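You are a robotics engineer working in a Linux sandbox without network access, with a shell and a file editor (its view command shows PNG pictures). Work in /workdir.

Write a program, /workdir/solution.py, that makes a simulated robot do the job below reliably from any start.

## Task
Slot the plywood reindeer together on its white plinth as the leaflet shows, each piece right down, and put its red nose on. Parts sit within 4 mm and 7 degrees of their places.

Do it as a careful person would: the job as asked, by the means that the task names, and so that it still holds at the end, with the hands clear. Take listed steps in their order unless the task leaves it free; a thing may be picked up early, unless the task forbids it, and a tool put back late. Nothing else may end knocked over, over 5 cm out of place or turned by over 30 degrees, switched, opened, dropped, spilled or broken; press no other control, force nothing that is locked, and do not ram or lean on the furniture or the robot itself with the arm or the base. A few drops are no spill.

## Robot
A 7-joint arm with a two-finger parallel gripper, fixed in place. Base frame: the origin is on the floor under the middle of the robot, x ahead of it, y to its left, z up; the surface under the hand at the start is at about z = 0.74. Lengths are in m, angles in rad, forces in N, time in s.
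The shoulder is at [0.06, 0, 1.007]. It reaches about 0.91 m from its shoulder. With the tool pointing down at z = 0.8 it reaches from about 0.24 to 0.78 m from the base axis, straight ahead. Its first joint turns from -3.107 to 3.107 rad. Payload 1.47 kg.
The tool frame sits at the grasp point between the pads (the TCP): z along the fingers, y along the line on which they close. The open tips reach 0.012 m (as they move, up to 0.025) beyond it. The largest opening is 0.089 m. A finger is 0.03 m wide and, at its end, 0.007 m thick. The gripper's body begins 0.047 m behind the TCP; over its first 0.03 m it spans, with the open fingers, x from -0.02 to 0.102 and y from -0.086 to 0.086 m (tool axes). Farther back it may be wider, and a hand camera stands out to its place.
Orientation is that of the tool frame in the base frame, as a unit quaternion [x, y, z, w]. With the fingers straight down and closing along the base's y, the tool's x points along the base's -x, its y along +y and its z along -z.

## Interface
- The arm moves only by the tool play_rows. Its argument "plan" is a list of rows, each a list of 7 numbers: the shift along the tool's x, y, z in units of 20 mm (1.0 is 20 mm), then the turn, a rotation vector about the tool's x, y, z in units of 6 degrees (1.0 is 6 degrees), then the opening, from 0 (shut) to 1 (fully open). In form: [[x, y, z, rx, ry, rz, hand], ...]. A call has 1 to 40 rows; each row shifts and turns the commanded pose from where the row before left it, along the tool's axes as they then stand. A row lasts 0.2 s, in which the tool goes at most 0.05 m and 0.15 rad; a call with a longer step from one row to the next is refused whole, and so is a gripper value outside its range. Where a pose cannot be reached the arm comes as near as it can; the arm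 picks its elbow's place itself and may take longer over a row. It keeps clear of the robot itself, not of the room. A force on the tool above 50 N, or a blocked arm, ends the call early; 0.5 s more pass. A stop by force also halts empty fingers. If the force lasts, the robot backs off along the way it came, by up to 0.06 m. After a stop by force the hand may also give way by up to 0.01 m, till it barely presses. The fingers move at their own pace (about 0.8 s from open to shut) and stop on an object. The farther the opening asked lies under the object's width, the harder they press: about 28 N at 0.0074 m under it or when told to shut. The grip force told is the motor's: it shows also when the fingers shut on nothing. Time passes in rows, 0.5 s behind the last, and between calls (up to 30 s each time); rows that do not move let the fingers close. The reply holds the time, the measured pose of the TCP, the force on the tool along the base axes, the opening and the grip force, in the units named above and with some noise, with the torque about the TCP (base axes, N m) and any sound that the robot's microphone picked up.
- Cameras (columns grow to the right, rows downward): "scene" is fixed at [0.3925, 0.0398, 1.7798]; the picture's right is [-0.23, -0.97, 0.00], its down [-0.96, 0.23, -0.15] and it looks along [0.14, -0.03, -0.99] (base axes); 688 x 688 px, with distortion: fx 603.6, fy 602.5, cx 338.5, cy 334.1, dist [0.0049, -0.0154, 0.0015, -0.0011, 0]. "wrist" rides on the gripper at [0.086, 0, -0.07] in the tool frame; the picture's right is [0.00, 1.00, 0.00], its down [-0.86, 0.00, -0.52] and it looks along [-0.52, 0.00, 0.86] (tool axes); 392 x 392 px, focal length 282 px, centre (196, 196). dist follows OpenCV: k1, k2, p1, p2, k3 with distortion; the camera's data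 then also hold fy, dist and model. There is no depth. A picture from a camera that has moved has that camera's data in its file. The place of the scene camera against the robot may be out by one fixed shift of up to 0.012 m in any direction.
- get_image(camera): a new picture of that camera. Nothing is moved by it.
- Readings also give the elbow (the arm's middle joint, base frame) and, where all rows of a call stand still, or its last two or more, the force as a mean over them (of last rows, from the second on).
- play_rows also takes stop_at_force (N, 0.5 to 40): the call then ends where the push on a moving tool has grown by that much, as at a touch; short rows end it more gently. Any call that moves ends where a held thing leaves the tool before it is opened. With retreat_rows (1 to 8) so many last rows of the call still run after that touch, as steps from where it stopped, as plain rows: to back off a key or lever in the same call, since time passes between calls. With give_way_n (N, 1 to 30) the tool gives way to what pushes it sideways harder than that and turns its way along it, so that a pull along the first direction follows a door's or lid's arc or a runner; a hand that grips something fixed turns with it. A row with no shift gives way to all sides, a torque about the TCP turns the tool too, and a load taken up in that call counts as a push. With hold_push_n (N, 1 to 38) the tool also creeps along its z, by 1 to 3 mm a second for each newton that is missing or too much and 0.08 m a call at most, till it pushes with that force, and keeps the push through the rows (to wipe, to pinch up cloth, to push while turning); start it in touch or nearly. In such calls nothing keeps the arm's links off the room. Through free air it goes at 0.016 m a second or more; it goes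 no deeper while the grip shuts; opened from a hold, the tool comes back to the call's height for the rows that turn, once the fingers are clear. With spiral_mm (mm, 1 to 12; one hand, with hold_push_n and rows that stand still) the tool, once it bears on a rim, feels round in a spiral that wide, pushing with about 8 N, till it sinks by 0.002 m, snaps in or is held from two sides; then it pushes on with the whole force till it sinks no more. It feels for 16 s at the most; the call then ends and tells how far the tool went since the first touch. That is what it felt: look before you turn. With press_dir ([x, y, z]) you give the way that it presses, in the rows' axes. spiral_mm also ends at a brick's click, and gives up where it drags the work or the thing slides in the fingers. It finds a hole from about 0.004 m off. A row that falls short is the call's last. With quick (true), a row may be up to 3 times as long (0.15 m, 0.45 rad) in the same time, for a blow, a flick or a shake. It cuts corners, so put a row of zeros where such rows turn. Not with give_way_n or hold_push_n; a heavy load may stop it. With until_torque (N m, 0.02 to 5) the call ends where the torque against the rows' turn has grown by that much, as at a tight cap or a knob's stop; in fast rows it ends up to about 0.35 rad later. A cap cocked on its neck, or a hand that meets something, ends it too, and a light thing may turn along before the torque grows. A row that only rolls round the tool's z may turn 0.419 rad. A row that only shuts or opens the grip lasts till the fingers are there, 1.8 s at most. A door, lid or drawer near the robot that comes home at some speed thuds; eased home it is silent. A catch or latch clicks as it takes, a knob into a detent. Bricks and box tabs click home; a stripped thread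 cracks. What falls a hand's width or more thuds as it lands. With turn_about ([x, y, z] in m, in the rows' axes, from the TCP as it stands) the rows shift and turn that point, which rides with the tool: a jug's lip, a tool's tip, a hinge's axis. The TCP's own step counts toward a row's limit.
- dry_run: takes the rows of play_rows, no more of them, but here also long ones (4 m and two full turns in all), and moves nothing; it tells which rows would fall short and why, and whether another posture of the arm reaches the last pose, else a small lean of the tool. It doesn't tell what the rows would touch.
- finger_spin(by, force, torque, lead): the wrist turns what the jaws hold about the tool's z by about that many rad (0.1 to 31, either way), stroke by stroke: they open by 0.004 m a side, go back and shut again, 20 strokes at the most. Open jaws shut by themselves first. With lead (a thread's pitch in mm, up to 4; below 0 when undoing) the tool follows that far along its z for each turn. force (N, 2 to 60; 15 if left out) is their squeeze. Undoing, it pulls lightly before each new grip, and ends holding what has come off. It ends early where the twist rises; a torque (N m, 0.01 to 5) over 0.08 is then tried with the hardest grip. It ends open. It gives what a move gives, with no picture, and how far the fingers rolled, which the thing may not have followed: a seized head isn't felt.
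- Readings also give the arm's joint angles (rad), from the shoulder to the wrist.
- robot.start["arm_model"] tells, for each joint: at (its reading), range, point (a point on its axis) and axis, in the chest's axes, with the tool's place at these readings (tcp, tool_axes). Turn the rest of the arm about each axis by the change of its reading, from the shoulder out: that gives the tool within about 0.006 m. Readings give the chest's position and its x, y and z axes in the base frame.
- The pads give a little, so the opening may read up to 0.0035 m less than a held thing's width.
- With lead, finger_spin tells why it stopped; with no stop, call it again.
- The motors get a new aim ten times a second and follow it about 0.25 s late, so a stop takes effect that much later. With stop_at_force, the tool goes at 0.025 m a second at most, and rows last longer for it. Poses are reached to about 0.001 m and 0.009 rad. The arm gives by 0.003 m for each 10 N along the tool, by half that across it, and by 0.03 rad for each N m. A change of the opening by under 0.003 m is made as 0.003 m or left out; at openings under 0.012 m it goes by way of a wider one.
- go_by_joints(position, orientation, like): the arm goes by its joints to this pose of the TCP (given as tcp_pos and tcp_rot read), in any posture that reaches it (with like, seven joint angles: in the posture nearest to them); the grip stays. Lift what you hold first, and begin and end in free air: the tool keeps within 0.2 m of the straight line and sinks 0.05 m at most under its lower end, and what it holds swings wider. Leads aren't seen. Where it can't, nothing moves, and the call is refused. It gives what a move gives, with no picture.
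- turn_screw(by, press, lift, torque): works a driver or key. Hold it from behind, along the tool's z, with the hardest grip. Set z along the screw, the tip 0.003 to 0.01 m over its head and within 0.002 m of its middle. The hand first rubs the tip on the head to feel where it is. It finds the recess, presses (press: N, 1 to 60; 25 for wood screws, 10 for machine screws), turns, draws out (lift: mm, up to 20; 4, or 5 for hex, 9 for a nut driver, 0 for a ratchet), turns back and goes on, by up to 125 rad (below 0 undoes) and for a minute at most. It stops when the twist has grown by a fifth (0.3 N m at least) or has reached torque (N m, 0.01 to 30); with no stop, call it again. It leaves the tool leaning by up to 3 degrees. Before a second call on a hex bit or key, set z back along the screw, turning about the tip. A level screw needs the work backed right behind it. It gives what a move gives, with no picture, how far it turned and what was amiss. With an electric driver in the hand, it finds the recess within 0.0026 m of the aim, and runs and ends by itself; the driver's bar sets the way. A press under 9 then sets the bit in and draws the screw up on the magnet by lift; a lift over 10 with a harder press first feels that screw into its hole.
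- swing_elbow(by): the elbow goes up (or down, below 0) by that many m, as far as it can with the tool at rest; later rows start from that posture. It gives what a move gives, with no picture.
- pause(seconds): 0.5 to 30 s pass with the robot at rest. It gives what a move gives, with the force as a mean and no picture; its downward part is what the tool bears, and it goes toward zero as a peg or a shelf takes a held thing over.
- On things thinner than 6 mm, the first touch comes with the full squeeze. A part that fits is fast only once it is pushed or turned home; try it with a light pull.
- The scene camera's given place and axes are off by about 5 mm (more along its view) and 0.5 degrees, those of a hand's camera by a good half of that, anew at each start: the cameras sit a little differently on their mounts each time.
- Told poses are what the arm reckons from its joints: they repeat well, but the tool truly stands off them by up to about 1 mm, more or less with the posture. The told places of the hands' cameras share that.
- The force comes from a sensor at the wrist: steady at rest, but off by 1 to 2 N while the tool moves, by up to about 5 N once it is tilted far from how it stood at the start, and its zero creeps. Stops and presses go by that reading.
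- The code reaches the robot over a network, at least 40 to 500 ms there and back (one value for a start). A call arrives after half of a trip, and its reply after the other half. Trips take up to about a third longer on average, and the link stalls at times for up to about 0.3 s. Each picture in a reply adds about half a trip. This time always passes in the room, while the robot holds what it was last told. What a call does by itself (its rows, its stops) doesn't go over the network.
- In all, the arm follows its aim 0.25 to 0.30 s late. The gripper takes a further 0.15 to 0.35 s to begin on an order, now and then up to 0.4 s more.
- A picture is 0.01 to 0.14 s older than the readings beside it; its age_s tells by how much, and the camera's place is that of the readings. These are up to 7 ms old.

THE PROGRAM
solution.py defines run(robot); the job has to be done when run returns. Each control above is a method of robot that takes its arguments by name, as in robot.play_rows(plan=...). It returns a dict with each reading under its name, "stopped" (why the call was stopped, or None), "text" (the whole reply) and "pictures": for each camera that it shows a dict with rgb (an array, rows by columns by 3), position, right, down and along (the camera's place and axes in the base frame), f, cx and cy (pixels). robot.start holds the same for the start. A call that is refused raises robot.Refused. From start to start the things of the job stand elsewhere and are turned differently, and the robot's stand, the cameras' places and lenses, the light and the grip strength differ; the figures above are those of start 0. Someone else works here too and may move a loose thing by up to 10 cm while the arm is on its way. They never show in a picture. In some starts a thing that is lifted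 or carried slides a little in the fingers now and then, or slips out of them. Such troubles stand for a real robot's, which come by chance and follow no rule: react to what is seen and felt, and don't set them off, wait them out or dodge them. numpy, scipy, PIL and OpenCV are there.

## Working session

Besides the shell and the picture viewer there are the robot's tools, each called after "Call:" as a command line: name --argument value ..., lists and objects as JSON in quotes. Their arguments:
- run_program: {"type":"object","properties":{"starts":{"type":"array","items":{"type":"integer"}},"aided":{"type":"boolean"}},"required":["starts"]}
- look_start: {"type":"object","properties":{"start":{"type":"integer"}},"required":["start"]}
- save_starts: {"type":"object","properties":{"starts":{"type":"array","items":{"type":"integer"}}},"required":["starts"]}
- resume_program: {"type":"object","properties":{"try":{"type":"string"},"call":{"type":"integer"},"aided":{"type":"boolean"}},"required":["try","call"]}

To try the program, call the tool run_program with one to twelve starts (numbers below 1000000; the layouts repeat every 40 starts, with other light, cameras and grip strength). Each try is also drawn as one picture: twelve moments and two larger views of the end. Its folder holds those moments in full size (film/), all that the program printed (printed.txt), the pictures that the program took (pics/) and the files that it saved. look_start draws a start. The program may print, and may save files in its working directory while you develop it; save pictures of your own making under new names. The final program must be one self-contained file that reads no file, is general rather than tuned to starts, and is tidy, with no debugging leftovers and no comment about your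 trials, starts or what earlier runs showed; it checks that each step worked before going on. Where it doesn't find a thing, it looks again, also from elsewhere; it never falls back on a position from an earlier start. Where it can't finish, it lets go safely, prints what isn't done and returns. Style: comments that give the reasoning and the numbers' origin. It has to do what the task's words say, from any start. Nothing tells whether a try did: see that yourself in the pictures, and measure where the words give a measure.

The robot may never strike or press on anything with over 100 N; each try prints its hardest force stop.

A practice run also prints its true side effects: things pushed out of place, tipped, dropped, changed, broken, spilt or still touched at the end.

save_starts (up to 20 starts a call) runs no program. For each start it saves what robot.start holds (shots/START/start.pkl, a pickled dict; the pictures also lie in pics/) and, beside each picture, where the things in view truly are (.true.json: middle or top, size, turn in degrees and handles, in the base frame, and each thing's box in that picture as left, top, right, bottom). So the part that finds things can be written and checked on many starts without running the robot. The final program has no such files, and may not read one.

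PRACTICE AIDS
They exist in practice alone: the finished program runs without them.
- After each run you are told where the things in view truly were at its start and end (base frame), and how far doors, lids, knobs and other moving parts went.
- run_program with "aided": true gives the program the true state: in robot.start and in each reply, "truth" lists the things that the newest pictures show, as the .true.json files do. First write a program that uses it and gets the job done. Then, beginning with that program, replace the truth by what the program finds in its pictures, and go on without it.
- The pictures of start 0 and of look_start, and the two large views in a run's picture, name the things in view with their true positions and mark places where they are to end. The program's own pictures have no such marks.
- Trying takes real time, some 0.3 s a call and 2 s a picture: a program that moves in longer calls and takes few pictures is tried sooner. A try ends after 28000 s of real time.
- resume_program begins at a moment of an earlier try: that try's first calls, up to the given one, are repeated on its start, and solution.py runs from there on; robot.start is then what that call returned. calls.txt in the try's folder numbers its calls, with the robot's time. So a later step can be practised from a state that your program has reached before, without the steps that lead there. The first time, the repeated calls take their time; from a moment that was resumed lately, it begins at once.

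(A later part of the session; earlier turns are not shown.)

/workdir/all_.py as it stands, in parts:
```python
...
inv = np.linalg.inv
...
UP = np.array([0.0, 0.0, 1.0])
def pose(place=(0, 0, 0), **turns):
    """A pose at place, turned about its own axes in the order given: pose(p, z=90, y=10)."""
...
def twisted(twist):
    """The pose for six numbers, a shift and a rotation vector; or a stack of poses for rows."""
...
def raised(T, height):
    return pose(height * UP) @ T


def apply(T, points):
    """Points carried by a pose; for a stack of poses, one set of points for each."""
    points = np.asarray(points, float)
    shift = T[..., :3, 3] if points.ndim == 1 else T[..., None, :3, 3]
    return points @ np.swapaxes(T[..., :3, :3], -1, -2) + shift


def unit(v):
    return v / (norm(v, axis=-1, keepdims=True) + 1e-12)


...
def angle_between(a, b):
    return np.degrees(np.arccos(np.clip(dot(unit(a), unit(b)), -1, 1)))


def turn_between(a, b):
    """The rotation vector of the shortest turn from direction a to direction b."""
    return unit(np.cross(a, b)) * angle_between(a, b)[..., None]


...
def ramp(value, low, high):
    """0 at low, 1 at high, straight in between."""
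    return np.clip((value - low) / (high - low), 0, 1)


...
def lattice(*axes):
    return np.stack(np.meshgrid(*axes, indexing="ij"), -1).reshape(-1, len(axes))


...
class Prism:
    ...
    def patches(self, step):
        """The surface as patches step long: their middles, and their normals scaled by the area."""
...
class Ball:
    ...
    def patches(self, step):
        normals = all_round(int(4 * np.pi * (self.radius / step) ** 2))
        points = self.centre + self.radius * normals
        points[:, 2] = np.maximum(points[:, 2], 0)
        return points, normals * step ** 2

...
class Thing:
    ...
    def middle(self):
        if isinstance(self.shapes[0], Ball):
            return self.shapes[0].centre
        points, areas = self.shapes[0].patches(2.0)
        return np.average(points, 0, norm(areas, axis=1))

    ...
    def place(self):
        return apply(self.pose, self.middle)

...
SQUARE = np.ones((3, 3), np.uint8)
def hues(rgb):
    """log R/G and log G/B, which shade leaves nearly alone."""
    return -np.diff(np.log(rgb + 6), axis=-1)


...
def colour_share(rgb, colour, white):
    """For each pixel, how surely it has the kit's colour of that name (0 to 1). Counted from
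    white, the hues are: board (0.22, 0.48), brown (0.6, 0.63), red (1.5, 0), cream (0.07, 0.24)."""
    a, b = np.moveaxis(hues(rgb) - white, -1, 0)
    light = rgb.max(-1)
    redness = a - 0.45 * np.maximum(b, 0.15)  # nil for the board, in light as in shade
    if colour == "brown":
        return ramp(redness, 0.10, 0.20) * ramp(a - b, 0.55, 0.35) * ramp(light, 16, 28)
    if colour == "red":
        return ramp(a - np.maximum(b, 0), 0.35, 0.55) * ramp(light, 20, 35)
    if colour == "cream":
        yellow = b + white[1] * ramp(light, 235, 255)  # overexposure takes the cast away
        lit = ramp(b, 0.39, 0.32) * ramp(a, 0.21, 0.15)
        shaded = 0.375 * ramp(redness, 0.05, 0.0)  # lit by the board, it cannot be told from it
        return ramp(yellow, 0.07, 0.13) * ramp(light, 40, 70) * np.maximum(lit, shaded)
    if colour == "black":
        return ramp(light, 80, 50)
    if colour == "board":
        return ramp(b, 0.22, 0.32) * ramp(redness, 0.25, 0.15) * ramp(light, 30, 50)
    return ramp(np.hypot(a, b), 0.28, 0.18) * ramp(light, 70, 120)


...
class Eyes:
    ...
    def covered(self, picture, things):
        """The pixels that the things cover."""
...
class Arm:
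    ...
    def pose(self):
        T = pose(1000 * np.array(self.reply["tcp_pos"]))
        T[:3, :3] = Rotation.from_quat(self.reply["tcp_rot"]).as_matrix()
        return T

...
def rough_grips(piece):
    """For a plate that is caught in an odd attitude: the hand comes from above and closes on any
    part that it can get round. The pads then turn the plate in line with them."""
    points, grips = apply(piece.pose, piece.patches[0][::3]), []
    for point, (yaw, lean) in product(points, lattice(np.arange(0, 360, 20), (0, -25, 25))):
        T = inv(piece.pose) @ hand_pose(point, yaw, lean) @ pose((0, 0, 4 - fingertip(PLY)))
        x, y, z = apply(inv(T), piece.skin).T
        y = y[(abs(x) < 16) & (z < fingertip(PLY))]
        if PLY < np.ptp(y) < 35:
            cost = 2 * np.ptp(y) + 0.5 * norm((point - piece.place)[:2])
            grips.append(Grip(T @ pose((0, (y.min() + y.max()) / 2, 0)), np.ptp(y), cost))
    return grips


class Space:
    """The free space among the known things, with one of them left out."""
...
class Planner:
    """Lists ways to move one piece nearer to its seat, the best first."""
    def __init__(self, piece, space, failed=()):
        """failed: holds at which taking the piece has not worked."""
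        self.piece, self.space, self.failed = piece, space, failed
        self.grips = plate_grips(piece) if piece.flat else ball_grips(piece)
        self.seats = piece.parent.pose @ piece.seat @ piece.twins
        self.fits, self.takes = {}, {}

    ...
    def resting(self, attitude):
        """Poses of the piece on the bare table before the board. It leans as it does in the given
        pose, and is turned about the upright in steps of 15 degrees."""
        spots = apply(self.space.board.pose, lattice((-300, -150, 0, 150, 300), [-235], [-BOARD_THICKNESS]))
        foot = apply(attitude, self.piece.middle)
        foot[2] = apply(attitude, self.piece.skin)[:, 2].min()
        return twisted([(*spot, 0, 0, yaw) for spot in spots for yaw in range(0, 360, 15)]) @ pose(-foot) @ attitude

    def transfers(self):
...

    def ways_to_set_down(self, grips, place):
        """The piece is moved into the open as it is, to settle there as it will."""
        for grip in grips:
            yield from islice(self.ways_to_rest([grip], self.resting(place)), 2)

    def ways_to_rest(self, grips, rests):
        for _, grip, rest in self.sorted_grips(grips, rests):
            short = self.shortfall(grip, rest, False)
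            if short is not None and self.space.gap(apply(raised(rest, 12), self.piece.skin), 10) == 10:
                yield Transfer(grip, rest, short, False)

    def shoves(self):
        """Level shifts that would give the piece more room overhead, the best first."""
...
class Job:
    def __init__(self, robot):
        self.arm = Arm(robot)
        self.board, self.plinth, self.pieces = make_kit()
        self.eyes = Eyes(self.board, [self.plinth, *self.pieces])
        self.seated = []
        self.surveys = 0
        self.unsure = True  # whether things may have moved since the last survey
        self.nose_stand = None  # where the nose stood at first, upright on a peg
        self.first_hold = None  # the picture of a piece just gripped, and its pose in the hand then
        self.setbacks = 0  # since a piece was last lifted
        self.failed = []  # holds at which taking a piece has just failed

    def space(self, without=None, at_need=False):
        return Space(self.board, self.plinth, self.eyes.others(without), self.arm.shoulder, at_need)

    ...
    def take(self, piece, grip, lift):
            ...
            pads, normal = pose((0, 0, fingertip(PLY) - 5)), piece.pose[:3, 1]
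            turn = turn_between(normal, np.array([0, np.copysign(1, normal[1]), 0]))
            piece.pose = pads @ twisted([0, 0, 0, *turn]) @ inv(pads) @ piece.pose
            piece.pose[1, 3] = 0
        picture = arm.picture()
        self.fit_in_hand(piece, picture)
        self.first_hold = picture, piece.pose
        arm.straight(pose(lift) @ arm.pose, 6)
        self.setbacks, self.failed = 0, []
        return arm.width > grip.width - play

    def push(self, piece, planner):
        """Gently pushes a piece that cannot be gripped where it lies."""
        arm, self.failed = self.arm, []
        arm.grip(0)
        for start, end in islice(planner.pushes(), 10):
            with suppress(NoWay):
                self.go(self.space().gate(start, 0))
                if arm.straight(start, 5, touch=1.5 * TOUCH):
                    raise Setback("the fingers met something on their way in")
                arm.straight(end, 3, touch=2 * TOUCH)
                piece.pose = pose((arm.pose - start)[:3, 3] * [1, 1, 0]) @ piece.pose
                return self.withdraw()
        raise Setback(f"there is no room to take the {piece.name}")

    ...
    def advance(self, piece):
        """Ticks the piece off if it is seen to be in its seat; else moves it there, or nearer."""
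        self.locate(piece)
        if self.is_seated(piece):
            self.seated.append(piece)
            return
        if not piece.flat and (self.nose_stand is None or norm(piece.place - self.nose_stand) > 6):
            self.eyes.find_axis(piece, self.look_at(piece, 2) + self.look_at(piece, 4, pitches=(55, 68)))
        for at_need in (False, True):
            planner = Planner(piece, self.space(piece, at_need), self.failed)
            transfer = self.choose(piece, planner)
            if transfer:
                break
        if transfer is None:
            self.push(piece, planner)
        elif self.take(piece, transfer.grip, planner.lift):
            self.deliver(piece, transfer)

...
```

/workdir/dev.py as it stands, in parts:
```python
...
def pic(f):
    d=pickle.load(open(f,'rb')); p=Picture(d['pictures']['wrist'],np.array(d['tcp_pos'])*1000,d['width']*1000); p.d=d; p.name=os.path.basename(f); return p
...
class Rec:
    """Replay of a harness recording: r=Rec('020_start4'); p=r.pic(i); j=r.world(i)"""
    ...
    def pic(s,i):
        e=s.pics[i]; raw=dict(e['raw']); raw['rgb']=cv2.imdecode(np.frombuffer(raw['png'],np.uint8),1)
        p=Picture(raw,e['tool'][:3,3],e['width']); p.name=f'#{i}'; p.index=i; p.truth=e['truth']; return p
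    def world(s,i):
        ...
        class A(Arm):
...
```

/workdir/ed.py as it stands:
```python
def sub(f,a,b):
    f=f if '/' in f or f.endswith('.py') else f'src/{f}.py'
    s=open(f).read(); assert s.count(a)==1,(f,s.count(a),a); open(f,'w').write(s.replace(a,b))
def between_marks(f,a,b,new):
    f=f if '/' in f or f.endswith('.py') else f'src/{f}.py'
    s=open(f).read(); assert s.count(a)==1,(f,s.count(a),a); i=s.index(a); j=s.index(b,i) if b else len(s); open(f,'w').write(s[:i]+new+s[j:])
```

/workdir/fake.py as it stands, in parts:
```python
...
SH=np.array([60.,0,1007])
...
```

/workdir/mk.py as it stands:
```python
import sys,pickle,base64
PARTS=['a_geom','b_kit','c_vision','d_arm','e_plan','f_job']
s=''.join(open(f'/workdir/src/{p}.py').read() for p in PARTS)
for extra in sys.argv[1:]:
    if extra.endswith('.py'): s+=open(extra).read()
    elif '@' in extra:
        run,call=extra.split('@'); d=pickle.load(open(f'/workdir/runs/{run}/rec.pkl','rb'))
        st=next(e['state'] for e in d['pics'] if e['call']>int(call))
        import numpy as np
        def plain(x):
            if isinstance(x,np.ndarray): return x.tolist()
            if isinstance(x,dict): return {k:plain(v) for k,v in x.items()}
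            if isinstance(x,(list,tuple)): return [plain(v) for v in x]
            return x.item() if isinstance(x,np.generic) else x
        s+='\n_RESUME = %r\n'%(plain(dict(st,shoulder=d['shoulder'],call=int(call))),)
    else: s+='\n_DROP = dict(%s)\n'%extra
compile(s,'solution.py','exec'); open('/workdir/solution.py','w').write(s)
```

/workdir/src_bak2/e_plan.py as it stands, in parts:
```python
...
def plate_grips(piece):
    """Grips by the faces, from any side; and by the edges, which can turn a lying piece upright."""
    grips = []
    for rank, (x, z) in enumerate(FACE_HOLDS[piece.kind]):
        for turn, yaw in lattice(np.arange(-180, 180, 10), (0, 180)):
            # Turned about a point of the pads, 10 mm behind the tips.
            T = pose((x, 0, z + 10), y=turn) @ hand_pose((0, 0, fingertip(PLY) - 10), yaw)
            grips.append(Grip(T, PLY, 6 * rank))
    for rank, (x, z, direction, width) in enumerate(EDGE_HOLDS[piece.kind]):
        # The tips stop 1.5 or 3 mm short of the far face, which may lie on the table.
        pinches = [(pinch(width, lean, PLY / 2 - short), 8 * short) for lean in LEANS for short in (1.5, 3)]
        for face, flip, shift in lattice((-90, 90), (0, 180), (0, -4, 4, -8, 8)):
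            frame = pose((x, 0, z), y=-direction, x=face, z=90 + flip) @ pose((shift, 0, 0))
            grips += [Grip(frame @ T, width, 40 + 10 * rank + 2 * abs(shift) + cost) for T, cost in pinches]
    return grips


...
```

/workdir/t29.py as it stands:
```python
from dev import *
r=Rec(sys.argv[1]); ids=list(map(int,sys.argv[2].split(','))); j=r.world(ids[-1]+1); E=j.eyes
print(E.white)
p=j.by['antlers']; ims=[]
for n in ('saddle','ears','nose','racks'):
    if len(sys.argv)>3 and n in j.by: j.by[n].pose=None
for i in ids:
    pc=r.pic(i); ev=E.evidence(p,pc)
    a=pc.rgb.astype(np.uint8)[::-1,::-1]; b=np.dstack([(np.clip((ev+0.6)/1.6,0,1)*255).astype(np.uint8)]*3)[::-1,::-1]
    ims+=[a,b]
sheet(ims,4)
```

View /workdir/m.png

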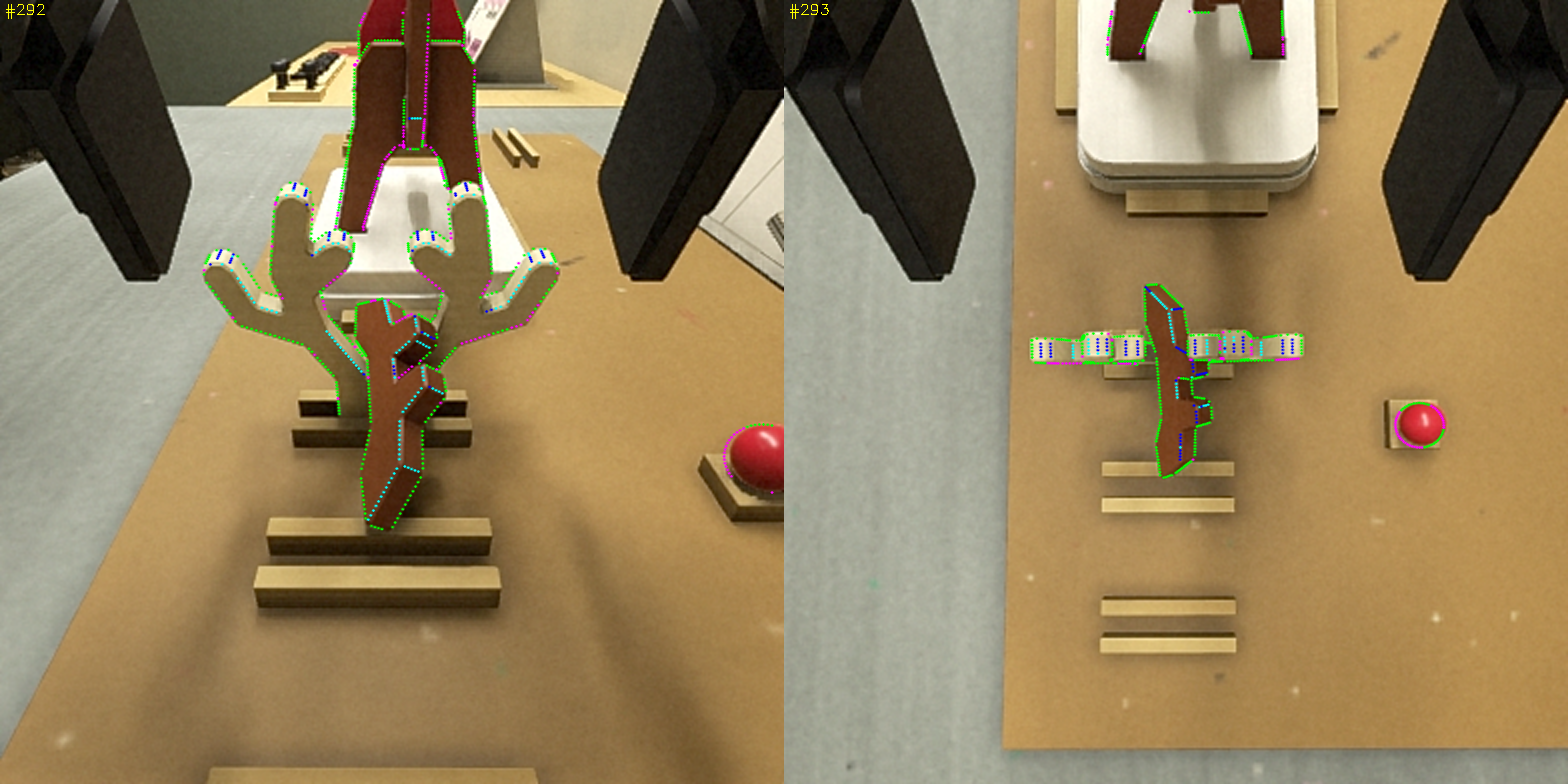

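```bash
cd /workdir && sed -i 's/ids\[-1\]+1/max(6,ids[-1]+1)/' t29.py && python3 t29.py 032_start24 0,1,2,3 x
```

```text
[0.12 0.15]
```

View /workdir/m.png

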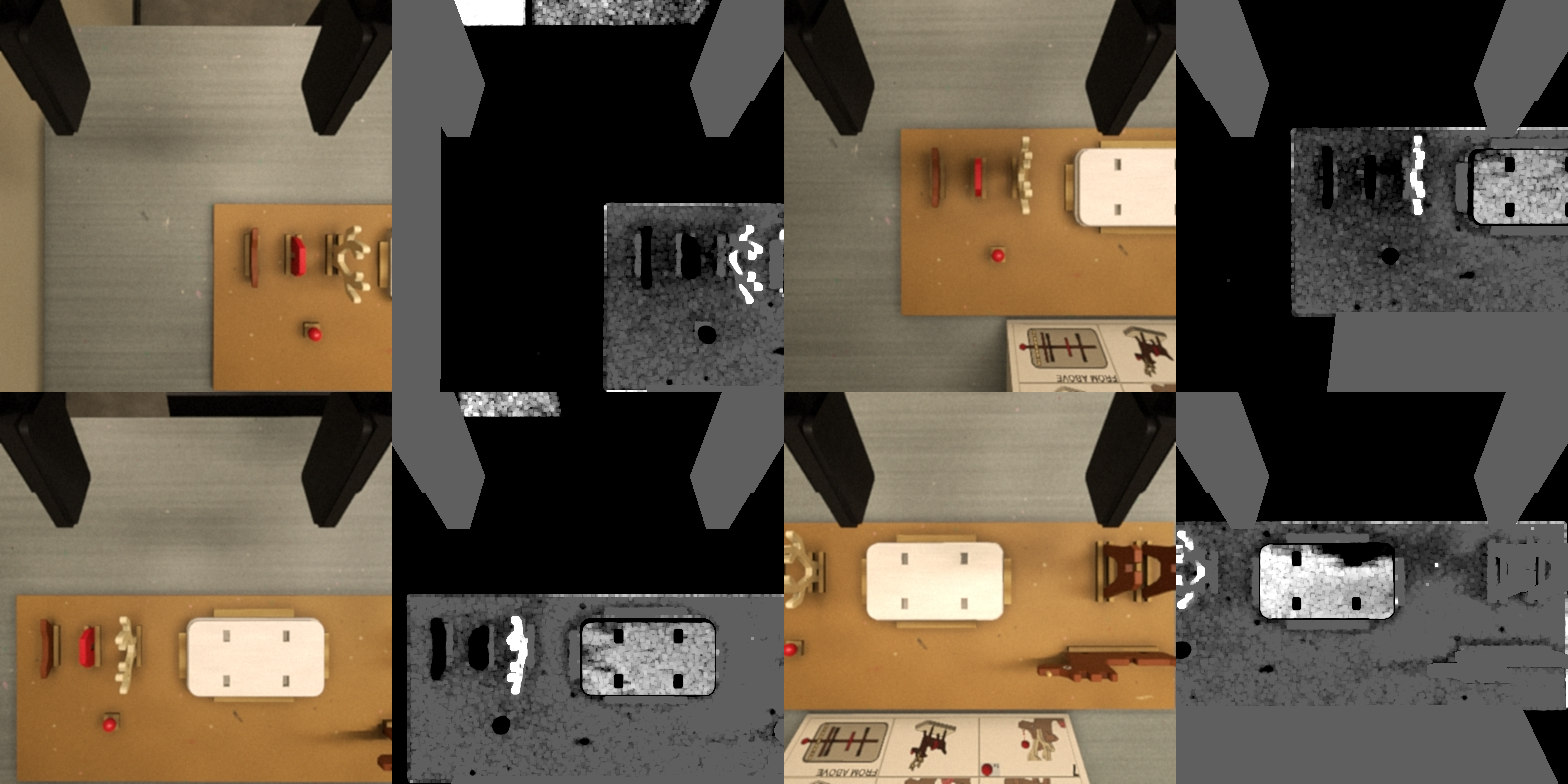

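```bash
cd /workdir && cat > t30.py <<'E'
from dev import *
seen=set()
for d in sorted(glob.glob('runs/*/rec.pkl'),reverse=True):
    name=d.split('/')[1]; st=name.split('_')[1]
    if st in seen: continue
    try:
        r=Rec(name); 
        if len(r.pics)<8 or r.pics[0]['state']['things']['plinth'][0] is not None: continue
        j=r.world(6)
    except Exception as e: continue
    seen.add(st); E=j.eyes; a=j.by['antlers']
    if a.pose is None: a.pose=pose(j.plinth.pose[:3,3]+[-15,-190,-26])
    P=[];A=[]
    for i in range(6):
        pc=r.pic(i); sm=cv2.GaussianBlur(pc.rgb,(0,0),0.6); f=1-cv2.dilate(E.covered(pc,[pc.fingers]),SQUARE)
        P.append(sm[(cv2.erode(E.covered(pc,[j.plinth])*(1-E.covered(pc,[a])),np.ones((9,9),np.uint8))*f)>0]); A.append(sm[(cv2.erode(E.covered(pc,[a]),SQUARE)*f)>0])
    P=np.vstack(P);A=np.vstack(A)
    print(st.ljust(8),E.white,'plinth',np.median(P,0).round(),np.median(hues(P)-E.white,0),'%.2f'%colour_share(P,'cream',E.white).mean(),'antl',np.median(A,0).round(),np.percentile(A[:,1],90).round(),np.median(hues(A)-E.white,0),'%.2f'%colour_share(A,'cream',E.white).mean())
E
python3 t30.py
```

```text
start24  [0.12 0.15] plinth [254. 233. 207.] [-0.04 -0.03] 0.64 antl [172. 138.  85.] 196.0 [0.09 0.31] 0.74
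start23  [0.01 0.07] plinth [247. 246. 237.] [-0.   -0.03] 0.01 antl [181. 166. 116.] 214.0 [0.09 0.27] 0.82
start22  [-0.06 -0.02] plinth [237. 245. 248.] [0.03 0.01] 0.01 antl [179. 174. 135.] 223.0 [0.09 0.26] 0.82
start20  [0.03 0.12] plinth [248. 250. 239.] [-0.04 -0.08] 0.01 antl [186. 166. 114.] 231.0 [0.08 0.25] 0.82
start19  [0.02 0.09] plinth [246. 247. 232.] [-0.02 -0.03] 0.01 antl [179. 159. 108.] 214.0 [0.09 0.28] 0.76
start18  [-0.02  0.06] plinth [239. 242. 233.] [ 0.01 -0.02] 0.01 antl [171. 158. 112.] 207.0 [0.09 0.27] 0.78
start16  [0.06 0.12] plinth [230. 223. 208.] [-0.02 -0.04] 0.01 antl [178. 155. 105.] 199.0 [0.07 0.25] 0.84
start15  [-0.08  0.02] plinth [240. 254. 254.] [ 0.02 -0.01] 0.02 antl [157. 155. 113.] 219.0 [0.09 0.29] 0.77
start7   [0.02 0.02] plinth [255. 254. 254.] [-0.02 -0.01] 0.02 antl [195. 175. 128.] 231.0 [0.08 0.27] 0.84
start6   [0.04 0.04] plinth [237. 232. 221.] [-0.02  0.01] 0.01 antl [163. 144. 101.] 201.0 [0.08 0.3 ] 0.77
start5   [-0.01  0.05] plinth [254. 254. 254.] [ 0.01 -0.05] 0.02 antl [190. 172. 120.] 237.0 [0.1  0.29] 0.74
start4   [0.06 0.08] plinth [255. 253. 236.] [-0.05 -0.02] 0.04 antl [196. 168. 113.] 231.0 [0.09 0.29] 0.76
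start1   [0.03 0.1 ] plinth [254. 254. 252.] [-0.03 -0.09] 0.03 antl [206. 184. 127.] 236.0 [0.07 0.26] 0.84
start0   [-0.01  0.02] plinth [247. 248. 240.] [0.   0.01] 0.02 antl [169. 155. 109.] 217.0 [0.09 0.31] 0.75
start3   [0.03 0.13] plinth [255. 254. 254.] [-0.03 -0.13] 0.01 antl [201. 178. 116.] 237.0 [0.09 0.26] 0.80
start21  [-0.02  0.06] plinth [254. 253. 244.] [ 0.02 -0.02] 0.02 antl [186. 172. 125.] 219.0 [0.1  0.25] 0.84
start2   [-0.03  0.02] plinth [255. 255. 255.] [ 0.03 -0.02] 0.01 antl [217. 203. 150.] 252.0 [0.09 0.26] 0.80
start8   [0.02 0.01] plinth [254. 254. 250.] [-0.02  0.01] 0.02 antl [185. 166. 122.] 224.0 [0.08 0.3 ] 0.78
```

```bash
cd /workdir && python3 - <<'E'
from ed import *
sub('c_vision','''        yellow = b + white[1] * ramp(light, 235, 255)  # overexposure takes the cast away
''','''        yellow = b + min(white[1], 0) * ramp(light, 235, 255)  # overexposure takes a blue cast away
''')
E
python3 t30.py | cut -c1-22,60-
```

```text
start24  [0.12 0.15] p0.02 antl [172. 138.  85.] 196.0 [0.09 0.31] 0.74
start23  [0.01 0.07] p0.01 antl [181. 166. 116.] 214.0 [0.09 0.27] 0.81
start22  [-0.06 -0.02]0.01 antl [179. 174. 135.] 223.0 [0.09 0.26] 0.82
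start20  [0.03 0.12] p0.01 antl [186. 166. 114.] 231.0 [0.08 0.25] 0.77
start19  [0.02 0.09] p0.01 antl [179. 159. 108.] 214.0 [0.09 0.28] 0.75
start18  [-0.02  0.06]] 0.01 antl [171. 158. 112.] 207.0 [0.09 0.27] 0.77
start16  [0.06 0.12] p0.01 antl [178. 155. 105.] 199.0 [0.07 0.25] 0.84
start15  [-0.08  0.02]] 0.02 antl [157. 155. 113.] 219.0 [0.09 0.29] 0.77
start7   [0.02 0.02] p0.02 antl [195. 175. 128.] 231.0 [0.08 0.27] 0.83
start6   [0.04 0.04] p0.01 antl [163. 144. 101.] 201.0 [0.08 0.3 ] 0.77
start5   [-0.01  0.05]] 0.02 antl [190. 172. 120.] 237.0 [0.1  0.29] 0.72
start4   [0.06 0.08] p0.02 antl [196. 168. 113.] 231.0 [0.09 0.29] 0.75
start1   [0.03 0.1 ] p0.01 antl [206. 184. 127.] 236.0 [0.07 0.26] 0.82
start0   [-0.01  0.02]0.02 antl [169. 155. 109.] 217.0 [0.09 0.31] 0.75
start3   [0.03 0.13] p0.01 antl [201. 178. 116.] 237.0 [0.09 0.26] 0.73
start21  [-0.02  0.06]] 0.02 antl [186. 172. 125.] 219.0 [0.1  0.25] 0.82
start2   [-0.03  0.02]] 0.01 antl [217. 203. 150.] 252.0 [0.09 0.26] 0.78
start8   [0.02 0.01] p0.02 antl [185. 166. 122.] 224.0 [0.08 0.3 ] 0.78
```

```bash
cd /workdir && python3 - <<'E'
from ed import *
between_marks('e_plan','    def ways_to_set_down(self, grips, place):','    def ways_to_rest(','''    def ways_to_set_down(self, grips, place):
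        """The piece is moved into the open as it is, to settle there as it will. But a plate that
        could stay standing on a wrong edge is leant over, so that it comes to lie flat."""
        leans = [0]
        if self.piece.flat and place[2, 2] < 0.98 and abs(place[2, 1]) < 0.5:
            leans = np.array([40, -40]) - np.degrees(np.arcsin(place[2, 1]))
        edge = unit(np.cross(place[:3, 1], UP))
        rests = np.vstack([self.resting(twisted([0, 0, 0, *(lean * edge)]) @ place) for lean in leans])
        for grip in grips:
            yield from islice(self.ways_to_rest([grip], rests), 2)

''')
sub('e_plan','''    points, grips = apply(piece.pose, piece.patches[0][::3]), []
    for point, (yaw, lean) in product(points, lattice(np.arange(0, 360, 20), (0, -25, 25))):
        T = inv(piece.pose)''','''    grips = []
    for hold, (yaw, lean) in product(piece.patches[0][::3], lattice(np.arange(0, 360, 20), (0, -25, 25))):
        point = apply(piece.pose, hold)
        T = inv(piece.pose)''')
sub('e_plan','np.ptp(y), cost))','np.ptp(y), cost, tuple(hold)))')
sub('e_plan','"""failed: holds at which taking the piece has not worked."""','"""failed: holds that are not to be used."""')
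sub('f_job','''        self.failed = []  # holds at which taking a piece has just failed
''','''        self.failed = []  # holds at which taking a piece has just failed
        self.lifts = []  # the holds of all lifts since a piece was last seated
''')
sub('f_job','''        self.setbacks, self.failed = 0, []
        return''','''        self.setbacks, self.failed = 0, []
        self.lifts.append(grip.hold)
        return''')
sub('f_job','''        arm, self.failed = self.arm, []
''','''        arm, self.failed, self.lifts = self.arm, [], []
''')
sub('f_job','''            self.seated.append(piece)
            return
''','''            self.seated.append(piece)
            self.lifts = []
            return
''')
sub('f_job','''        for at_need in (False, True):
            planner = Planner(piece, self.space(piece, at_need), self.failed)
''','''        # A hold that has been used three times leads nowhere.
        failed = self.failed + [hold for hold in self.lifts if self.lifts.count(hold) >= 3]
        for at_need in (False, True):
            planner = Planner(piece, self.space(piece, at_need), failed)
''')
E
cat > t31.py <<'E'
# plates standing on a wrong edge
from fake import *
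from scipy.spatial import ConvexHull
rng=np.random.default_rng(1)
for k in (0,2,3,4,5):
    board,plinth,pieces,things=world(582,10,k); p=pieces[k]
    S=Space(board,plinth,[t for t in things[1:] if t is not p],SH)
    o=p.shapes[0].loops[0]; h=o[ConvexHull(o).vertices]; c=p.middle[::2]
    for a,b in zip(h,np.roll(h,-1,0)):
        d=b-a; s=(c-a)@d/(d@d)
        if not 0<s<1: continue
        ang=np.degrees(np.arctan2(d[1],d[0]))
        T=pose((470,-200 if k>2 else 200,0),z=rng.uniform(0,360),y=ang)@pose(-p.middle)
        p.pose=raised(T,749-apply(T,p.skin)[:,2].min()-9*(k==2)); chain=[]
        if k==2: p.pose=pose((-60,0,0))@p.pose
        for _ in range(6):
            t0=time.time(); tr=next(Planner(p,S).transfers(),None)
            if tr is None: chain.append('NONE'); break
            t=angle_between(tr.target[:3,2],UP); n=abs(tr.target[2,1])
            chain.append(f'S{tr.grip.width:.0f}' if tr.seats else f'w{tr.grip.width:.0f}:r{t:.0f}/{np.degrees(np.arcsin(min(n,1))):.0f}({time.time()-t0:.0f}s)')
            if tr.seats: break
            p.pose=tr.target
            if 0.2<n<0.99:
                turn=turn_between(p.pose[:3,1]*np.sign(p.pose[2,1]),UP); T=pose(p.place)@twisted([0,0,0,*turn])@pose(-p.place)@p.pose; p.pose=raised(T,744.5-apply(T,p.middle)[2])
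        print(p.name,round(ang),chain,flush=True)
E
python3 t31.py
```

```text
front legs -100 ['w9:r0/0(1s)', 'S9']
front legs 0 ['S9']
front legs 100 ['w9:r0/0(1s)', 'S9']
front legs 180 ['w17:r90/90(3s)', 'S59']
body 0 ['S9']
body 47 ['S9']
body -160 ['S9']
body -81 ['S9']
saddle -90 ['w45:r90/90(5s)', 'S57']
saddle 0 ['S9']
saddle 90 ['S9']
saddle 119 ['w9:r0/0(2s)', 'S9']
saddle 180 ['w57:r90/90(4s)', 'S57']
saddle -119 ['w63:r90/90(4s)', 'S57']
ears 180 ['w9:r140/40(8s)', 'S18']
ears 0 ['S9']
antlers 58 ['S44']
antlers 140 ['S47']
antlers 180 ['w44:r90/90(3s)', 'S32']
antlers -140 ['w9:r126/40(14s)', 'S32']
antlers -58 ['S9']
antlers 0 ['S9']
```

```bash
cd /workdir && python3 mk.py 032_start15@336 harness.py && sed -n '336,337p' runs/032_start15/calls.txt | cut -c1-150
```

```text
336 659.8 s pause
337 663.1 s dry_run
```

Call:
resume_program --try "032_start15" --call 336 --aided true

```text
start 15: the program ran to its end; ended at 972 s after 162 calls; force stops 0; side effects: none; picture: runs/033_start15/film.png
truly, at the start (base frame, m): pair of reindeer legs middle [0.567, 0.335, 0.8], turned -90.0 degrees; pair of reindeer legs middle [0.567, 0.275, 0.8], turned -90.0 degrees; reindeer body middle [0.697, 0.262, 0.812], turned -90.0 degrees; reindeer saddle middle [0.567, -0.245, 0.772], turned -90.0 degrees; reindeer ears middle [0.567, -0.31, 0.764], turned -90.0 degrees; reindeer antlers middle [0.567, -0.18, 0.794], turned -90.0 degrees; reindeer nose middle [0.687, -0.215, 0.766], turned -90.0 degrees; reindeer plinth middle [0.582, 0.01, 0.762], turned -90.0 degrees; reindeer work board middle [0.637, 0.01, 0.752], turned -90.0 degrees
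truly, at the end (base frame, m): pair of reindeer legs middle [0.581, 0.054, 0.814], turned -90.0 degrees; pair of reindeer legs middle [0.582, -0.036, 0.814], turned 90.0 degrees; reindeer body middle [0.582, -0.013, 0.884], turned -89.0 degrees; reindeer saddle middle [0.582, 0.017, 0.865], turned -90.0 degrees; reindeer ears middle [0.582, -0.05, 0.94], turned 91.0 degrees; reindeer antlers middle [0.583, -0.075, 0.967], turned -90.0 degrees; reindeer nose middle [0.583, -0.113, 0.934], turned -147.0 degrees; reindeer plinth middle [0.581, 0.009, 0.762], turned -90.0 degrees; reindeer work board middle [0.637, 0.01, 0.752], turned -90.0 degrees; reindeer leaflet middle [0.9, 0.029, 0.873], turned -90.0 degrees
The reindeer is finished.
```

```bash
cd /workdir && python3 mk.py harness.py
```

```text
(no output)
```

Call:
run_program --starts '[25,26,27,28,29,30,31,32,33,34,35,36]' --aided true

```text
start 25: the program ran to its end; ended at 508 s after 260 calls; force stops 0; side effects: none; picture: runs/034_start25/film.png
truly, at the start (base frame, m): pair of reindeer legs middle [0.567, 0.435, 0.8], turned -90.0 degrees; pair of reindeer legs middle [0.567, 0.375, 0.8], turned -90.0 degrees; reindeer body middle [0.697, 0.362, 0.812], turned -90.0 degrees; reindeer saddle middle [0.567, -0.145, 0.772], turned -90.0 degrees; reindeer ears middle [0.567, -0.21, 0.764], turned -90.0 degrees; reindeer antlers middle [0.567, -0.08, 0.794], turned -90.0 degrees; reindeer nose middle [0.687, -0.115, 0.766], turned -90.0 degrees; reindeer plinth middle [0.582, 0.11, 0.762], turned -90.0 degrees; reindeer work board middle [0.637, 0.11, 0.752], turned -90.0 degrees
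truly, at the end (base frame, m): pair of reindeer legs middle [0.581, 0.065, 0.814], turned -90.0 degrees; pair of reindeer legs middle [0.581, 0.155, 0.814], turned -90.0 degrees; reindeer body middle [0.581, 0.087, 0.884], turned -90.0 degrees; reindeer saddle middle [0.581, 0.117, 0.865], turned -90.0 degrees; reindeer ears middle [0.581, 0.049, 0.94], turned -90.0 degrees; reindeer antlers middle [0.581, 0.025, 0.967], turned -90.0 degrees; reindeer nose middle [0.58, -0.013, 0.934], turned -149.0 degrees; reindeer plinth middle [0.581, 0.11, 0.762], turned -90.0 degrees; reindeer work board middle [0.637, 0.11, 0.752], turned -90.0 degrees; reindeer leaflet middle [0.892, 0.11, 0.873], turned -90.0 degrees
The reindeer is finished.

start 26: the program ran to its end; ended at 482 s after 286 calls; force stops 0; side effects: none; picture: runs/034_start26/film.png
truly, at the start (base frame, m): pair of reindeer legs middle [0.617, 0.385, 0.8], turned -90.0 degrees; pair of reindeer legs middle [0.617, 0.325, 0.8], turned -90.0 degrees; reindeer body middle [0.747, 0.312, 0.812], turned -90.0 degrees; reindeer saddle middle [0.617, -0.195, 0.772], turned -90.0 degrees; reindeer ears middle [0.617, -0.26, 0.764], turned -90.0 degrees; reindeer antlers middle [0.617, -0.13, 0.794], turned -90.0 degrees; reindeer nose middle [0.737, -0.165, 0.766], turned -90.0 degrees; reindeer plinth middle [0.632, 0.06, 0.762], turned -90.0 degrees; reindeer work board middle [0.687, 0.06, 0.752], turned -90.0 degrees
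truly, at the end (base frame, m): pair of reindeer legs middle [0.632, 0.106, 0.814], turned -90.0 degrees; pair of reindeer legs middle [0.632, 0.015, 0.814], turned -90.0 degrees; reindeer body middle [0.632, 0.037, 0.884], turned -90.0 degrees; reindeer saddle middle [0.632, 0.068, 0.865], turned -91.0 degrees; reindeer ears middle [0.632, 0.0, 0.94], turned -90.0 degrees; reindeer antlers middle [0.632, -0.024, 0.967], turned -90.0 degrees; reindeer nose middle [0.632, -0.062, 0.934], turned -159.0 degrees; reindeer plinth middle [0.632, 0.06, 0.762], turned -90.0 degrees; reindeer work board middle [0.687, 0.06, 0.752], turned -90.0 degrees
The reindeer is finished.

start 27: the program ran to its end; ended at 506 s after 260 calls; force stops 0; side effects: none; picture: runs/034_start27/film.png
truly, at the start (base frame, m): pair of reindeer legs middle [0.617, 0.335, 0.8], turned -90.0 degrees; pair of reindeer legs middle [0.617, 0.275, 0.8], turned -90.0 degrees; reindeer body middle [0.747, 0.262, 0.812], turned -90.0 degrees; reindeer saddle middle [0.617, -0.245, 0.772], turned -90.0 degrees; reindeer ears middle [0.617, -0.31, 0.764], turned -90.0 degrees; reindeer antlers middle [0.617, -0.18, 0.794], turned -90.0 degrees; reindeer nose middle [0.737, -0.215, 0.766], turned -90.0 degrees; reindeer plinth middle [0.632, 0.01, 0.762], turned -90.0 degrees; reindeer work board middle [0.687, 0.01, 0.752], turned -90.0 degrees
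truly, at the end (base frame, m): pair of reindeer legs middle [0.632, 0.055, 0.814], turned -90.0 degrees; pair of reindeer legs middle [0.632, -0.035, 0.814], turned -90.0 degrees; reindeer body middle [0.631, -0.013, 0.884], turned -90.0 degrees; reindeer saddle middle [0.631, 0.018, 0.865], turned -90.0 degrees; reindeer ears middle [0.631, -0.05, 0.94], turned -90.0 degrees; reindeer antlers middle [0.631, -0.074, 0.967], turned -90.0 degrees; reindeer nose middle [0.631, -0.113, 0.934], turned -155.0 degrees; reindeer plinth middle [0.632, 0.01, 0.762], turned -90.0 degrees; reindeer work board middle [0.687, 0.01, 0.752], turned -90.0 degrees
The reindeer is finished.

start 28: the program ran to its end; ended at 835 s after 509 calls; force stops 0; side effects: none; picture: runs/034_start28/film.png
truly, at the start (base frame, m): pair of reindeer legs middle [0.567, 0.335, 0.8], turned -90.0 degrees; pair of reindeer legs middle [0.567, 0.275, 0.8], turned -90.0 degrees; reindeer body middle [0.697, 0.262, 0.812], turned -90.0 degrees; reindeer saddle middle [0.567, -0.245, 0.772], turned -90.0 degrees; reindeer ears middle [0.567, -0.31, 0.764], turned -90.0 degrees; reindeer antlers middle [0.567, -0.18, 0.794], turned -90.0 degrees; reindeer nose middle [0.687, -0.215, 0.766], turned -90.0 degrees; reindeer plinth middle [0.582, 0.01, 0.762], turned -90.0 degrees; reindeer work board middle [0.637, 0.01, 0.752], turned -90.0 degrees
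truly, at the end (base frame, m): pair of reindeer legs middle [0.582, 0.055, 0.814], turned -90.0 degrees; pair of reindeer legs middle [0.582, -0.035, 0.814], turned -90.0 degrees; reindeer body middle [0.582, -0.013, 0.884], turned -90.0 degrees; reindeer saddle middle [0.582, 0.018, 0.865], turned -90.0 degrees; reindeer ears middle [0.582, -0.05, 0.94], turned -90.0 degrees; reindeer antlers middle [0.582, -0.074, 0.967], turned -90.0 degrees; reindeer nose middle [0.583, -0.113, 0.934], turned -34.0 degrees; reindeer plinth middle [0.582, 0.01, 0.762], turned -90.0 degrees; reindeer work board middle [0.637, 0.01, 0.752], turned -90.0 degrees; reindeer leaflet middle [0.892, 0.01, 0.873], turned -90.0 degrees
Setback: the piece slipped out of the fingers
Setback: the nose does not go into its slot
The reindeer is finished.

start 29: the program ran to its end; ended at 462 s after 260 calls; force stops 0; side effects: none; picture: runs/034_start29/film.png
truly, at the start (base frame, m): pair of reindeer legs middle [0.617, 0.335, 0.8], turned -90.0 degrees; pair of reindeer legs middle [0.617, 0.275, 0.8], turned -90.0 degrees; reindeer body middle [0.747, 0.262, 0.812], turned -90.0 degrees; reindeer saddle middle [0.617, -0.245, 0.772], turned -90.0 degrees; reindeer ears middle [0.617, -0.31, 0.764], turned -90.0 degrees; reindeer antlers middle [0.617, -0.18, 0.794], turned -90.0 degrees; reindeer nose middle [0.737, -0.215, 0.766], turned -90.0 degrees; reindeer plinth middle [0.632, 0.01, 0.762], turned -90.0 degrees; reindeer work board middle [0.687, 0.01, 0.752], turned -90.0 degrees
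truly, at the end (base frame, m): pair of reindeer legs middle [0.632, -0.035, 0.814], turned -90.0 degrees; pair of reindeer legs middle [0.632, 0.055, 0.814], turned -90.0 degrees; reindeer body middle [0.632, -0.013, 0.884], turned -90.0 degrees; reindeer saddle middle [0.632, 0.017, 0.865], turned -90.0 degrees; reindeer ears middle [0.632, -0.05, 0.94], turned -90.0 degrees; reindeer antlers middle [0.632, -0.075, 0.967], turned -91.0 degrees; reindeer nose middle [0.631, -0.113, 0.934], turned -154.0 degrees; reindeer plinth middle [0.632, 0.01, 0.762], turned -90.0 degrees; reindeer work board middle [0.687, 0.01, 0.752], turned -90.0 degrees
The reindeer is finished.

start 30: the program ran to its end; ended at 429 s after 260 calls; force stops 0; side effects: none; picture: runs/034_start30/film.png
truly, at the start (base frame, m): pair of reindeer legs middle [0.567, 0.335, 0.8], turned -90.0 degrees; pair of reindeer legs middle [0.567, 0.275, 0.8], turned -90.0 degrees; reindeer body middle [0.697, 0.262, 0.812], turned -90.0 degrees; reindeer saddle middle [0.567, -0.245, 0.772], turned -90.0 degrees; reindeer ears middle [0.567, -0.31, 0.764], turned -90.0 degrees; reindeer antlers middle [0.567, -0.18, 0.794], turned -90.0 degrees; reindeer nose middle [0.687, -0.215, 0.766], turned -90.0 degrees
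truly, at the end (base frame, m): pair of reindeer legs middle [0.582, 0.055, 0.814], turned -90.0 degrees; pair of reindeer legs middle [0.582, -0.035, 0.814], turned -90.0 degrees; reindeer body middle [0.582, -0.012, 0.884], turned -90.0 degrees; reindeer saddle middle [0.581, 0.019, 0.865], turned -90.0 degrees; reindeer ears middle [0.582, -0.05, 0.94], turned -90.0 degrees; reindeer antlers middle [0.582, -0.074, 0.967], turned -90.0 degrees; reindeer nose middle [0.582, -0.113, 0.934], turned -158.0 degrees; reindeer plinth middle [0.582, 0.01, 0.762], turned -90.0 degrees; reindeer work board middle [0.637, 0.01, 0.752], turned -90.0 degrees; reindeer leaflet middle [0.892, 0.01, 0.873], turned -90.0 degrees
The reindeer is finished.

start 31: the program ran to its end; ended at 608 s after 335 calls; force stops 0; side effects: none; picture: runs/034_start31/film.png
truly, at the start (base frame, m): pair of reindeer legs middle [0.617, 0.335, 0.8], turned -90.0 degrees; pair of reindeer legs middle [0.617, 0.275, 0.8], turned -90.0 degrees; reindeer body middle [0.747, 0.262, 0.812], turned -90.0 degrees; reindeer saddle middle [0.617, -0.245, 0.772], turned -90.0 degrees; reindeer ears middle [0.617, -0.31, 0.764], turned -90.0 degrees; reindeer antlers middle [0.617, -0.18, 0.794], turned -90.0 degrees; reindeer nose middle [0.737, -0.215, 0.766], turned -90.0 degrees; reindeer plinth middle [0.632, 0.01, 0.762], turned -90.0 degrees
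truly, at the end (base frame, m): pair of reindeer legs middle [0.632, 0.055, 0.814], turned -90.0 degrees; pair of reindeer legs middle [0.632, -0.035, 0.814], turned -90.0 degrees; reindeer body middle [0.632, -0.012, 0.884], turned -90.0 degrees; reindeer saddle middle [0.631, 0.018, 0.865], turned 89.0 degrees; reindeer ears middle [0.631, -0.049, 0.94], turned -90.0 degrees; reindeer antlers middle [0.631, -0.074, 0.967], turned -90.0 degrees; reindeer nose middle [0.631, -0.113, 0.934], turned -125.0 degrees; reindeer plinth middle [0.632, 0.01, 0.762], turned -90.0 degrees; reindeer work board middle [0.687, 0.01, 0.752], turned -90.0 degrees
Setback: the piece slipped out of the fingers
The reindeer is finished.

start 32: the program ran to its end; ended at 436 s after 260 calls; force stops 0; side effects: none; picture: runs/034_start32/film.png
truly, at the start (base frame, m): pair of reindeer legs middle [0.567, 0.335, 0.8], turned -90.0 degrees; pair of reindeer legs middle [0.567, 0.275, 0.8], turned -90.0 degrees; reindeer body middle [0.697, 0.262, 0.812], turned -90.0 degrees; reindeer saddle middle [0.567, -0.245, 0.772], turned -90.0 degrees; reindeer ears middle [0.567, -0.31, 0.764], turned -90.0 degrees; reindeer antlers middle [0.567, -0.18, 0.794], turned -90.0 degrees; reindeer nose middle [0.687, -0.215, 0.766], turned -90.0 degrees; reindeer plinth middle [0.582, 0.01, 0.762], turned -90.0 degrees
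truly, at the end (base frame, m): pair of reindeer legs middle [0.582, 0.055, 0.814], turned -90.0 degrees; pair of reindeer legs middle [0.582, -0.035, 0.814], turned -90.0 degrees; reindeer body middle [0.583, -0.013, 0.884], turned -90.0 degrees; reindeer saddle middle [0.583, 0.017, 0.865], turned -90.0 degrees; reindeer ears middle [0.583, -0.05, 0.94], turned -89.0 degrees; reindeer antlers middle [0.582, -0.074, 0.967], turned -90.0 degrees; reindeer nose middle [0.582, -0.113, 0.934], turned -152.0 degrees; reindeer plinth middle [0.582, 0.01, 0.762], turned -90.0 degrees; reindeer work board middle [0.637, 0.01, 0.752], turned -90.0 degrees; reindeer leaflet middle [0.892, 0.01, 0.873], turned -90.0 degrees
The reindeer is finished.

start 33: the program ran to its end; ended at 896 s after 536 calls; force stops 0; side effects: none; picture: runs/034_start33/film.png
truly, at the start (base frame, m): pair of reindeer legs middle [0.567, 0.335, 0.8], turned -90.0 degrees; pair of reindeer legs middle [0.567, 0.275, 0.8], turned -90.0 degrees; reindeer body middle [0.697, 0.262, 0.812], turned -90.0 degrees; reindeer saddle middle [0.567, -0.245, 0.772], turned -90.0 degrees; reindeer ears middle [0.567, -0.31, 0.764], turned -90.0 degrees; reindeer antlers middle [0.567, -0.18, 0.794], turned -90.0 degrees; reindeer nose middle [0.687, -0.215, 0.766], turned -90.0 degrees; reindeer plinth middle [0.582, 0.01, 0.762], turned -90.0 degrees; reindeer work board middle [0.637, 0.01, 0.752], turned -90.0 degrees
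truly, at the end (base frame, m): pair of reindeer legs middle [0.582, 0.055, 0.814], turned -90.0 degrees; pair of reindeer legs middle [0.582, -0.035, 0.814], turned -90.0 degrees; reindeer body middle [0.582, -0.012, 0.884], turned -90.0 degrees; reindeer saddle middle [0.582, 0.018, 0.865], turned -91.0 degrees; reindeer ears middle [0.581, -0.05, 0.94], turned -90.0 degrees; reindeer antlers middle [0.582, -0.074, 0.967], turned -90.0 degrees; reindeer nose middle [0.581, -0.113, 0.934], turned 111.0 degrees; reindeer plinth middle [0.582, 0.01, 0.762], turned -90.0 degrees; reindeer work board middle [0.637, 0.01, 0.752], turned -90.0 degrees; reindeer leaflet middle [0.892, 0.01, 0.873], turned -90.0 degrees
Setback: the piece slipped out of the fingers
Setback: the piece slipped out of the fingers
Setback: the piece slipped out of the fingers
The reindeer is finished.

start 34: the program ran to its end; ended at 441 s after 260 calls; force stops 0; side effects: none; picture: runs/034_start34/film.png
truly, at the start (base frame, m): pair of reindeer legs middle [0.567, 0.335, 0.8], turned -90.0 degrees; pair of reindeer legs middle [0.567, 0.275, 0.8], turned -90.0 degrees; reindeer body middle [0.697, 0.262, 0.812], turned -90.0 degrees; reindeer saddle middle [0.567, -0.245, 0.772], turned -90.0 degrees; reindeer ears middle [0.567, -0.31, 0.764], turned -90.0 degrees; reindeer antlers middle [0.567, -0.18, 0.794], turned -90.0 degrees; reindeer nose middle [0.687, -0.215, 0.766], turned -90.0 degrees; reindeer plinth middle [0.582, 0.01, 0.762], turned -90.0 degrees; reindeer work board middle [0.637, 0.01, 0.752], turned -90.0 degrees
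truly, at the end (base frame, m): pair of reindeer legs middle [0.582, -0.035, 0.814], turned -90.0 degrees; pair of reindeer legs middle [0.582, 0.055, 0.814], turned -90.0 degrees; reindeer body middle [0.581, -0.013, 0.884], turned -90.0 degrees; reindeer saddle middle [0.582, 0.018, 0.865], turned -90.0 degrees; reindeer ears middle [0.581, -0.05, 0.94], turned -90.0 degrees; reindeer antlers middle [0.582, -0.074, 0.967], turned -90.0 degrees; reindeer nose middle [0.582, -0.113, 0.934], turned -156.0 degrees; reindeer plinth middle [0.582, 0.01, 0.762], turned -90.0 degrees; reindeer work board middle [0.637, 0.01, 0.752], turned -90.0 degrees; reindeer leaflet middle [0.892, 0.01, 0.873], turned -90.0 degrees
The reindeer is finished.

start 35: the program ran to its end; ended at 470 s after 260 calls; force stops 0; side effects: none; picture: runs/034_start35/film.png
truly, at the start (base frame, m): pair of reindeer legs middle [0.567, 0.335, 0.8], turned -90.0 degrees; pair of reindeer legs middle [0.567, 0.275, 0.8], turned -90.0 degrees; reindeer body middle [0.697, 0.262, 0.812], turned -90.0 degrees; reindeer saddle middle [0.567, -0.245, 0.772], turned -90.0 degrees; reindeer ears middle [0.567, -0.31, 0.764], turned -90.0 degrees; reindeer antlers middle [0.567, -0.18, 0.794], turned -90.0 degrees; reindeer nose middle [0.687, -0.215, 0.766], turned -90.0 degrees; reindeer plinth middle [0.582, 0.01, 0.762], turned -90.0 degrees; reindeer work board middle [0.637, 0.01, 0.752], turned -90.0 degrees; reindeer leaflet middle [0.892, 0.01, 0.873], turned -90.0 degrees
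truly, at the end (base frame, m): pair of reindeer legs middle [0.582, 0.055, 0.814], turned -90.0 degrees; pair of reindeer legs middle [0.582, -0.035, 0.814], turned -90.0 degrees; reindeer body middle [0.582, -0.013, 0.884], turned -90.0 degrees; reindeer saddle middle [0.582, 0.018, 0.865], turned -90.0 degrees; reindeer ears middle [0.582, -0.05, 0.94], turned -90.0 degrees; reindeer antlers middle [0.582, -0.074, 0.967], turned -90.0 degrees; reindeer nose middle [0.582, -0.113, 0.934], turned -157.0 degrees; reindeer plinth middle [0.582, 0.01, 0.762], turned -90.0 degrees; reindeer work board middle [0.637, 0.01, 0.752], turned -90.0 degrees; reindeer leaflet middle [0.892, 0.01, 0.873], turned -90.0 degrees
The reindeer is finished.

start 36: the program ran to its end; ended at 454 s after 260 calls; force stops 0; side effects: none; picture: runs/034_start36/film.png
truly, at the start (base frame, m): pair of reindeer legs middle [0.567, 0.335, 0.8], turned -90.0 degrees; pair of reindeer legs middle [0.567, 0.275, 0.8], turned -90.0 degrees; reindeer body middle [0.697, 0.262, 0.812], turned -90.0 degrees; reindeer saddle middle [0.567, -0.245, 0.772], turned -90.0 degrees; reindeer ears middle [0.567, -0.31, 0.764], turned -90.0 degrees; reindeer antlers middle [0.567, -0.18, 0.794], turned -90.0 degrees; reindeer nose middle [0.687, -0.215, 0.766], turned -90.0 degrees; reindeer plinth middle [0.582, 0.01, 0.762], turned -90.0 degrees; reindeer work board middle [0.637, 0.01, 0.752], turned -90.0 degrees
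truly, at the end (base frame, m): pair of reindeer legs middle [0.582, 0.055, 0.814], turned -90.0 degrees; pair of reindeer legs middle [0.582, -0.035, 0.814], turned -90.0 degrees; reindeer body middle [0.582, -0.012, 0.884], turned -90.0 degrees; reindeer saddle middle [0.582, 0.019, 0.865], turned -90.0 degrees; reindeer ears middle [0.582, -0.049, 0.94], turned -90.0 degrees; reindeer antlers middle [0.582, -0.073, 0.967], turned -90.0 degrees; reindeer nose middle [0.582, -0.112, 0.934], turned -160.0 degrees; reindeer plinth middle [0.582, 0.01, 0.762], turned -90.0 degrees; reindeer work board middle [0.637, 0.01, 0.752], turned -90.0 degrees; reindeer leaflet middle [0.892, 0.01, 0.873], turned -90.0 degrees
The reindeer is finished.
```

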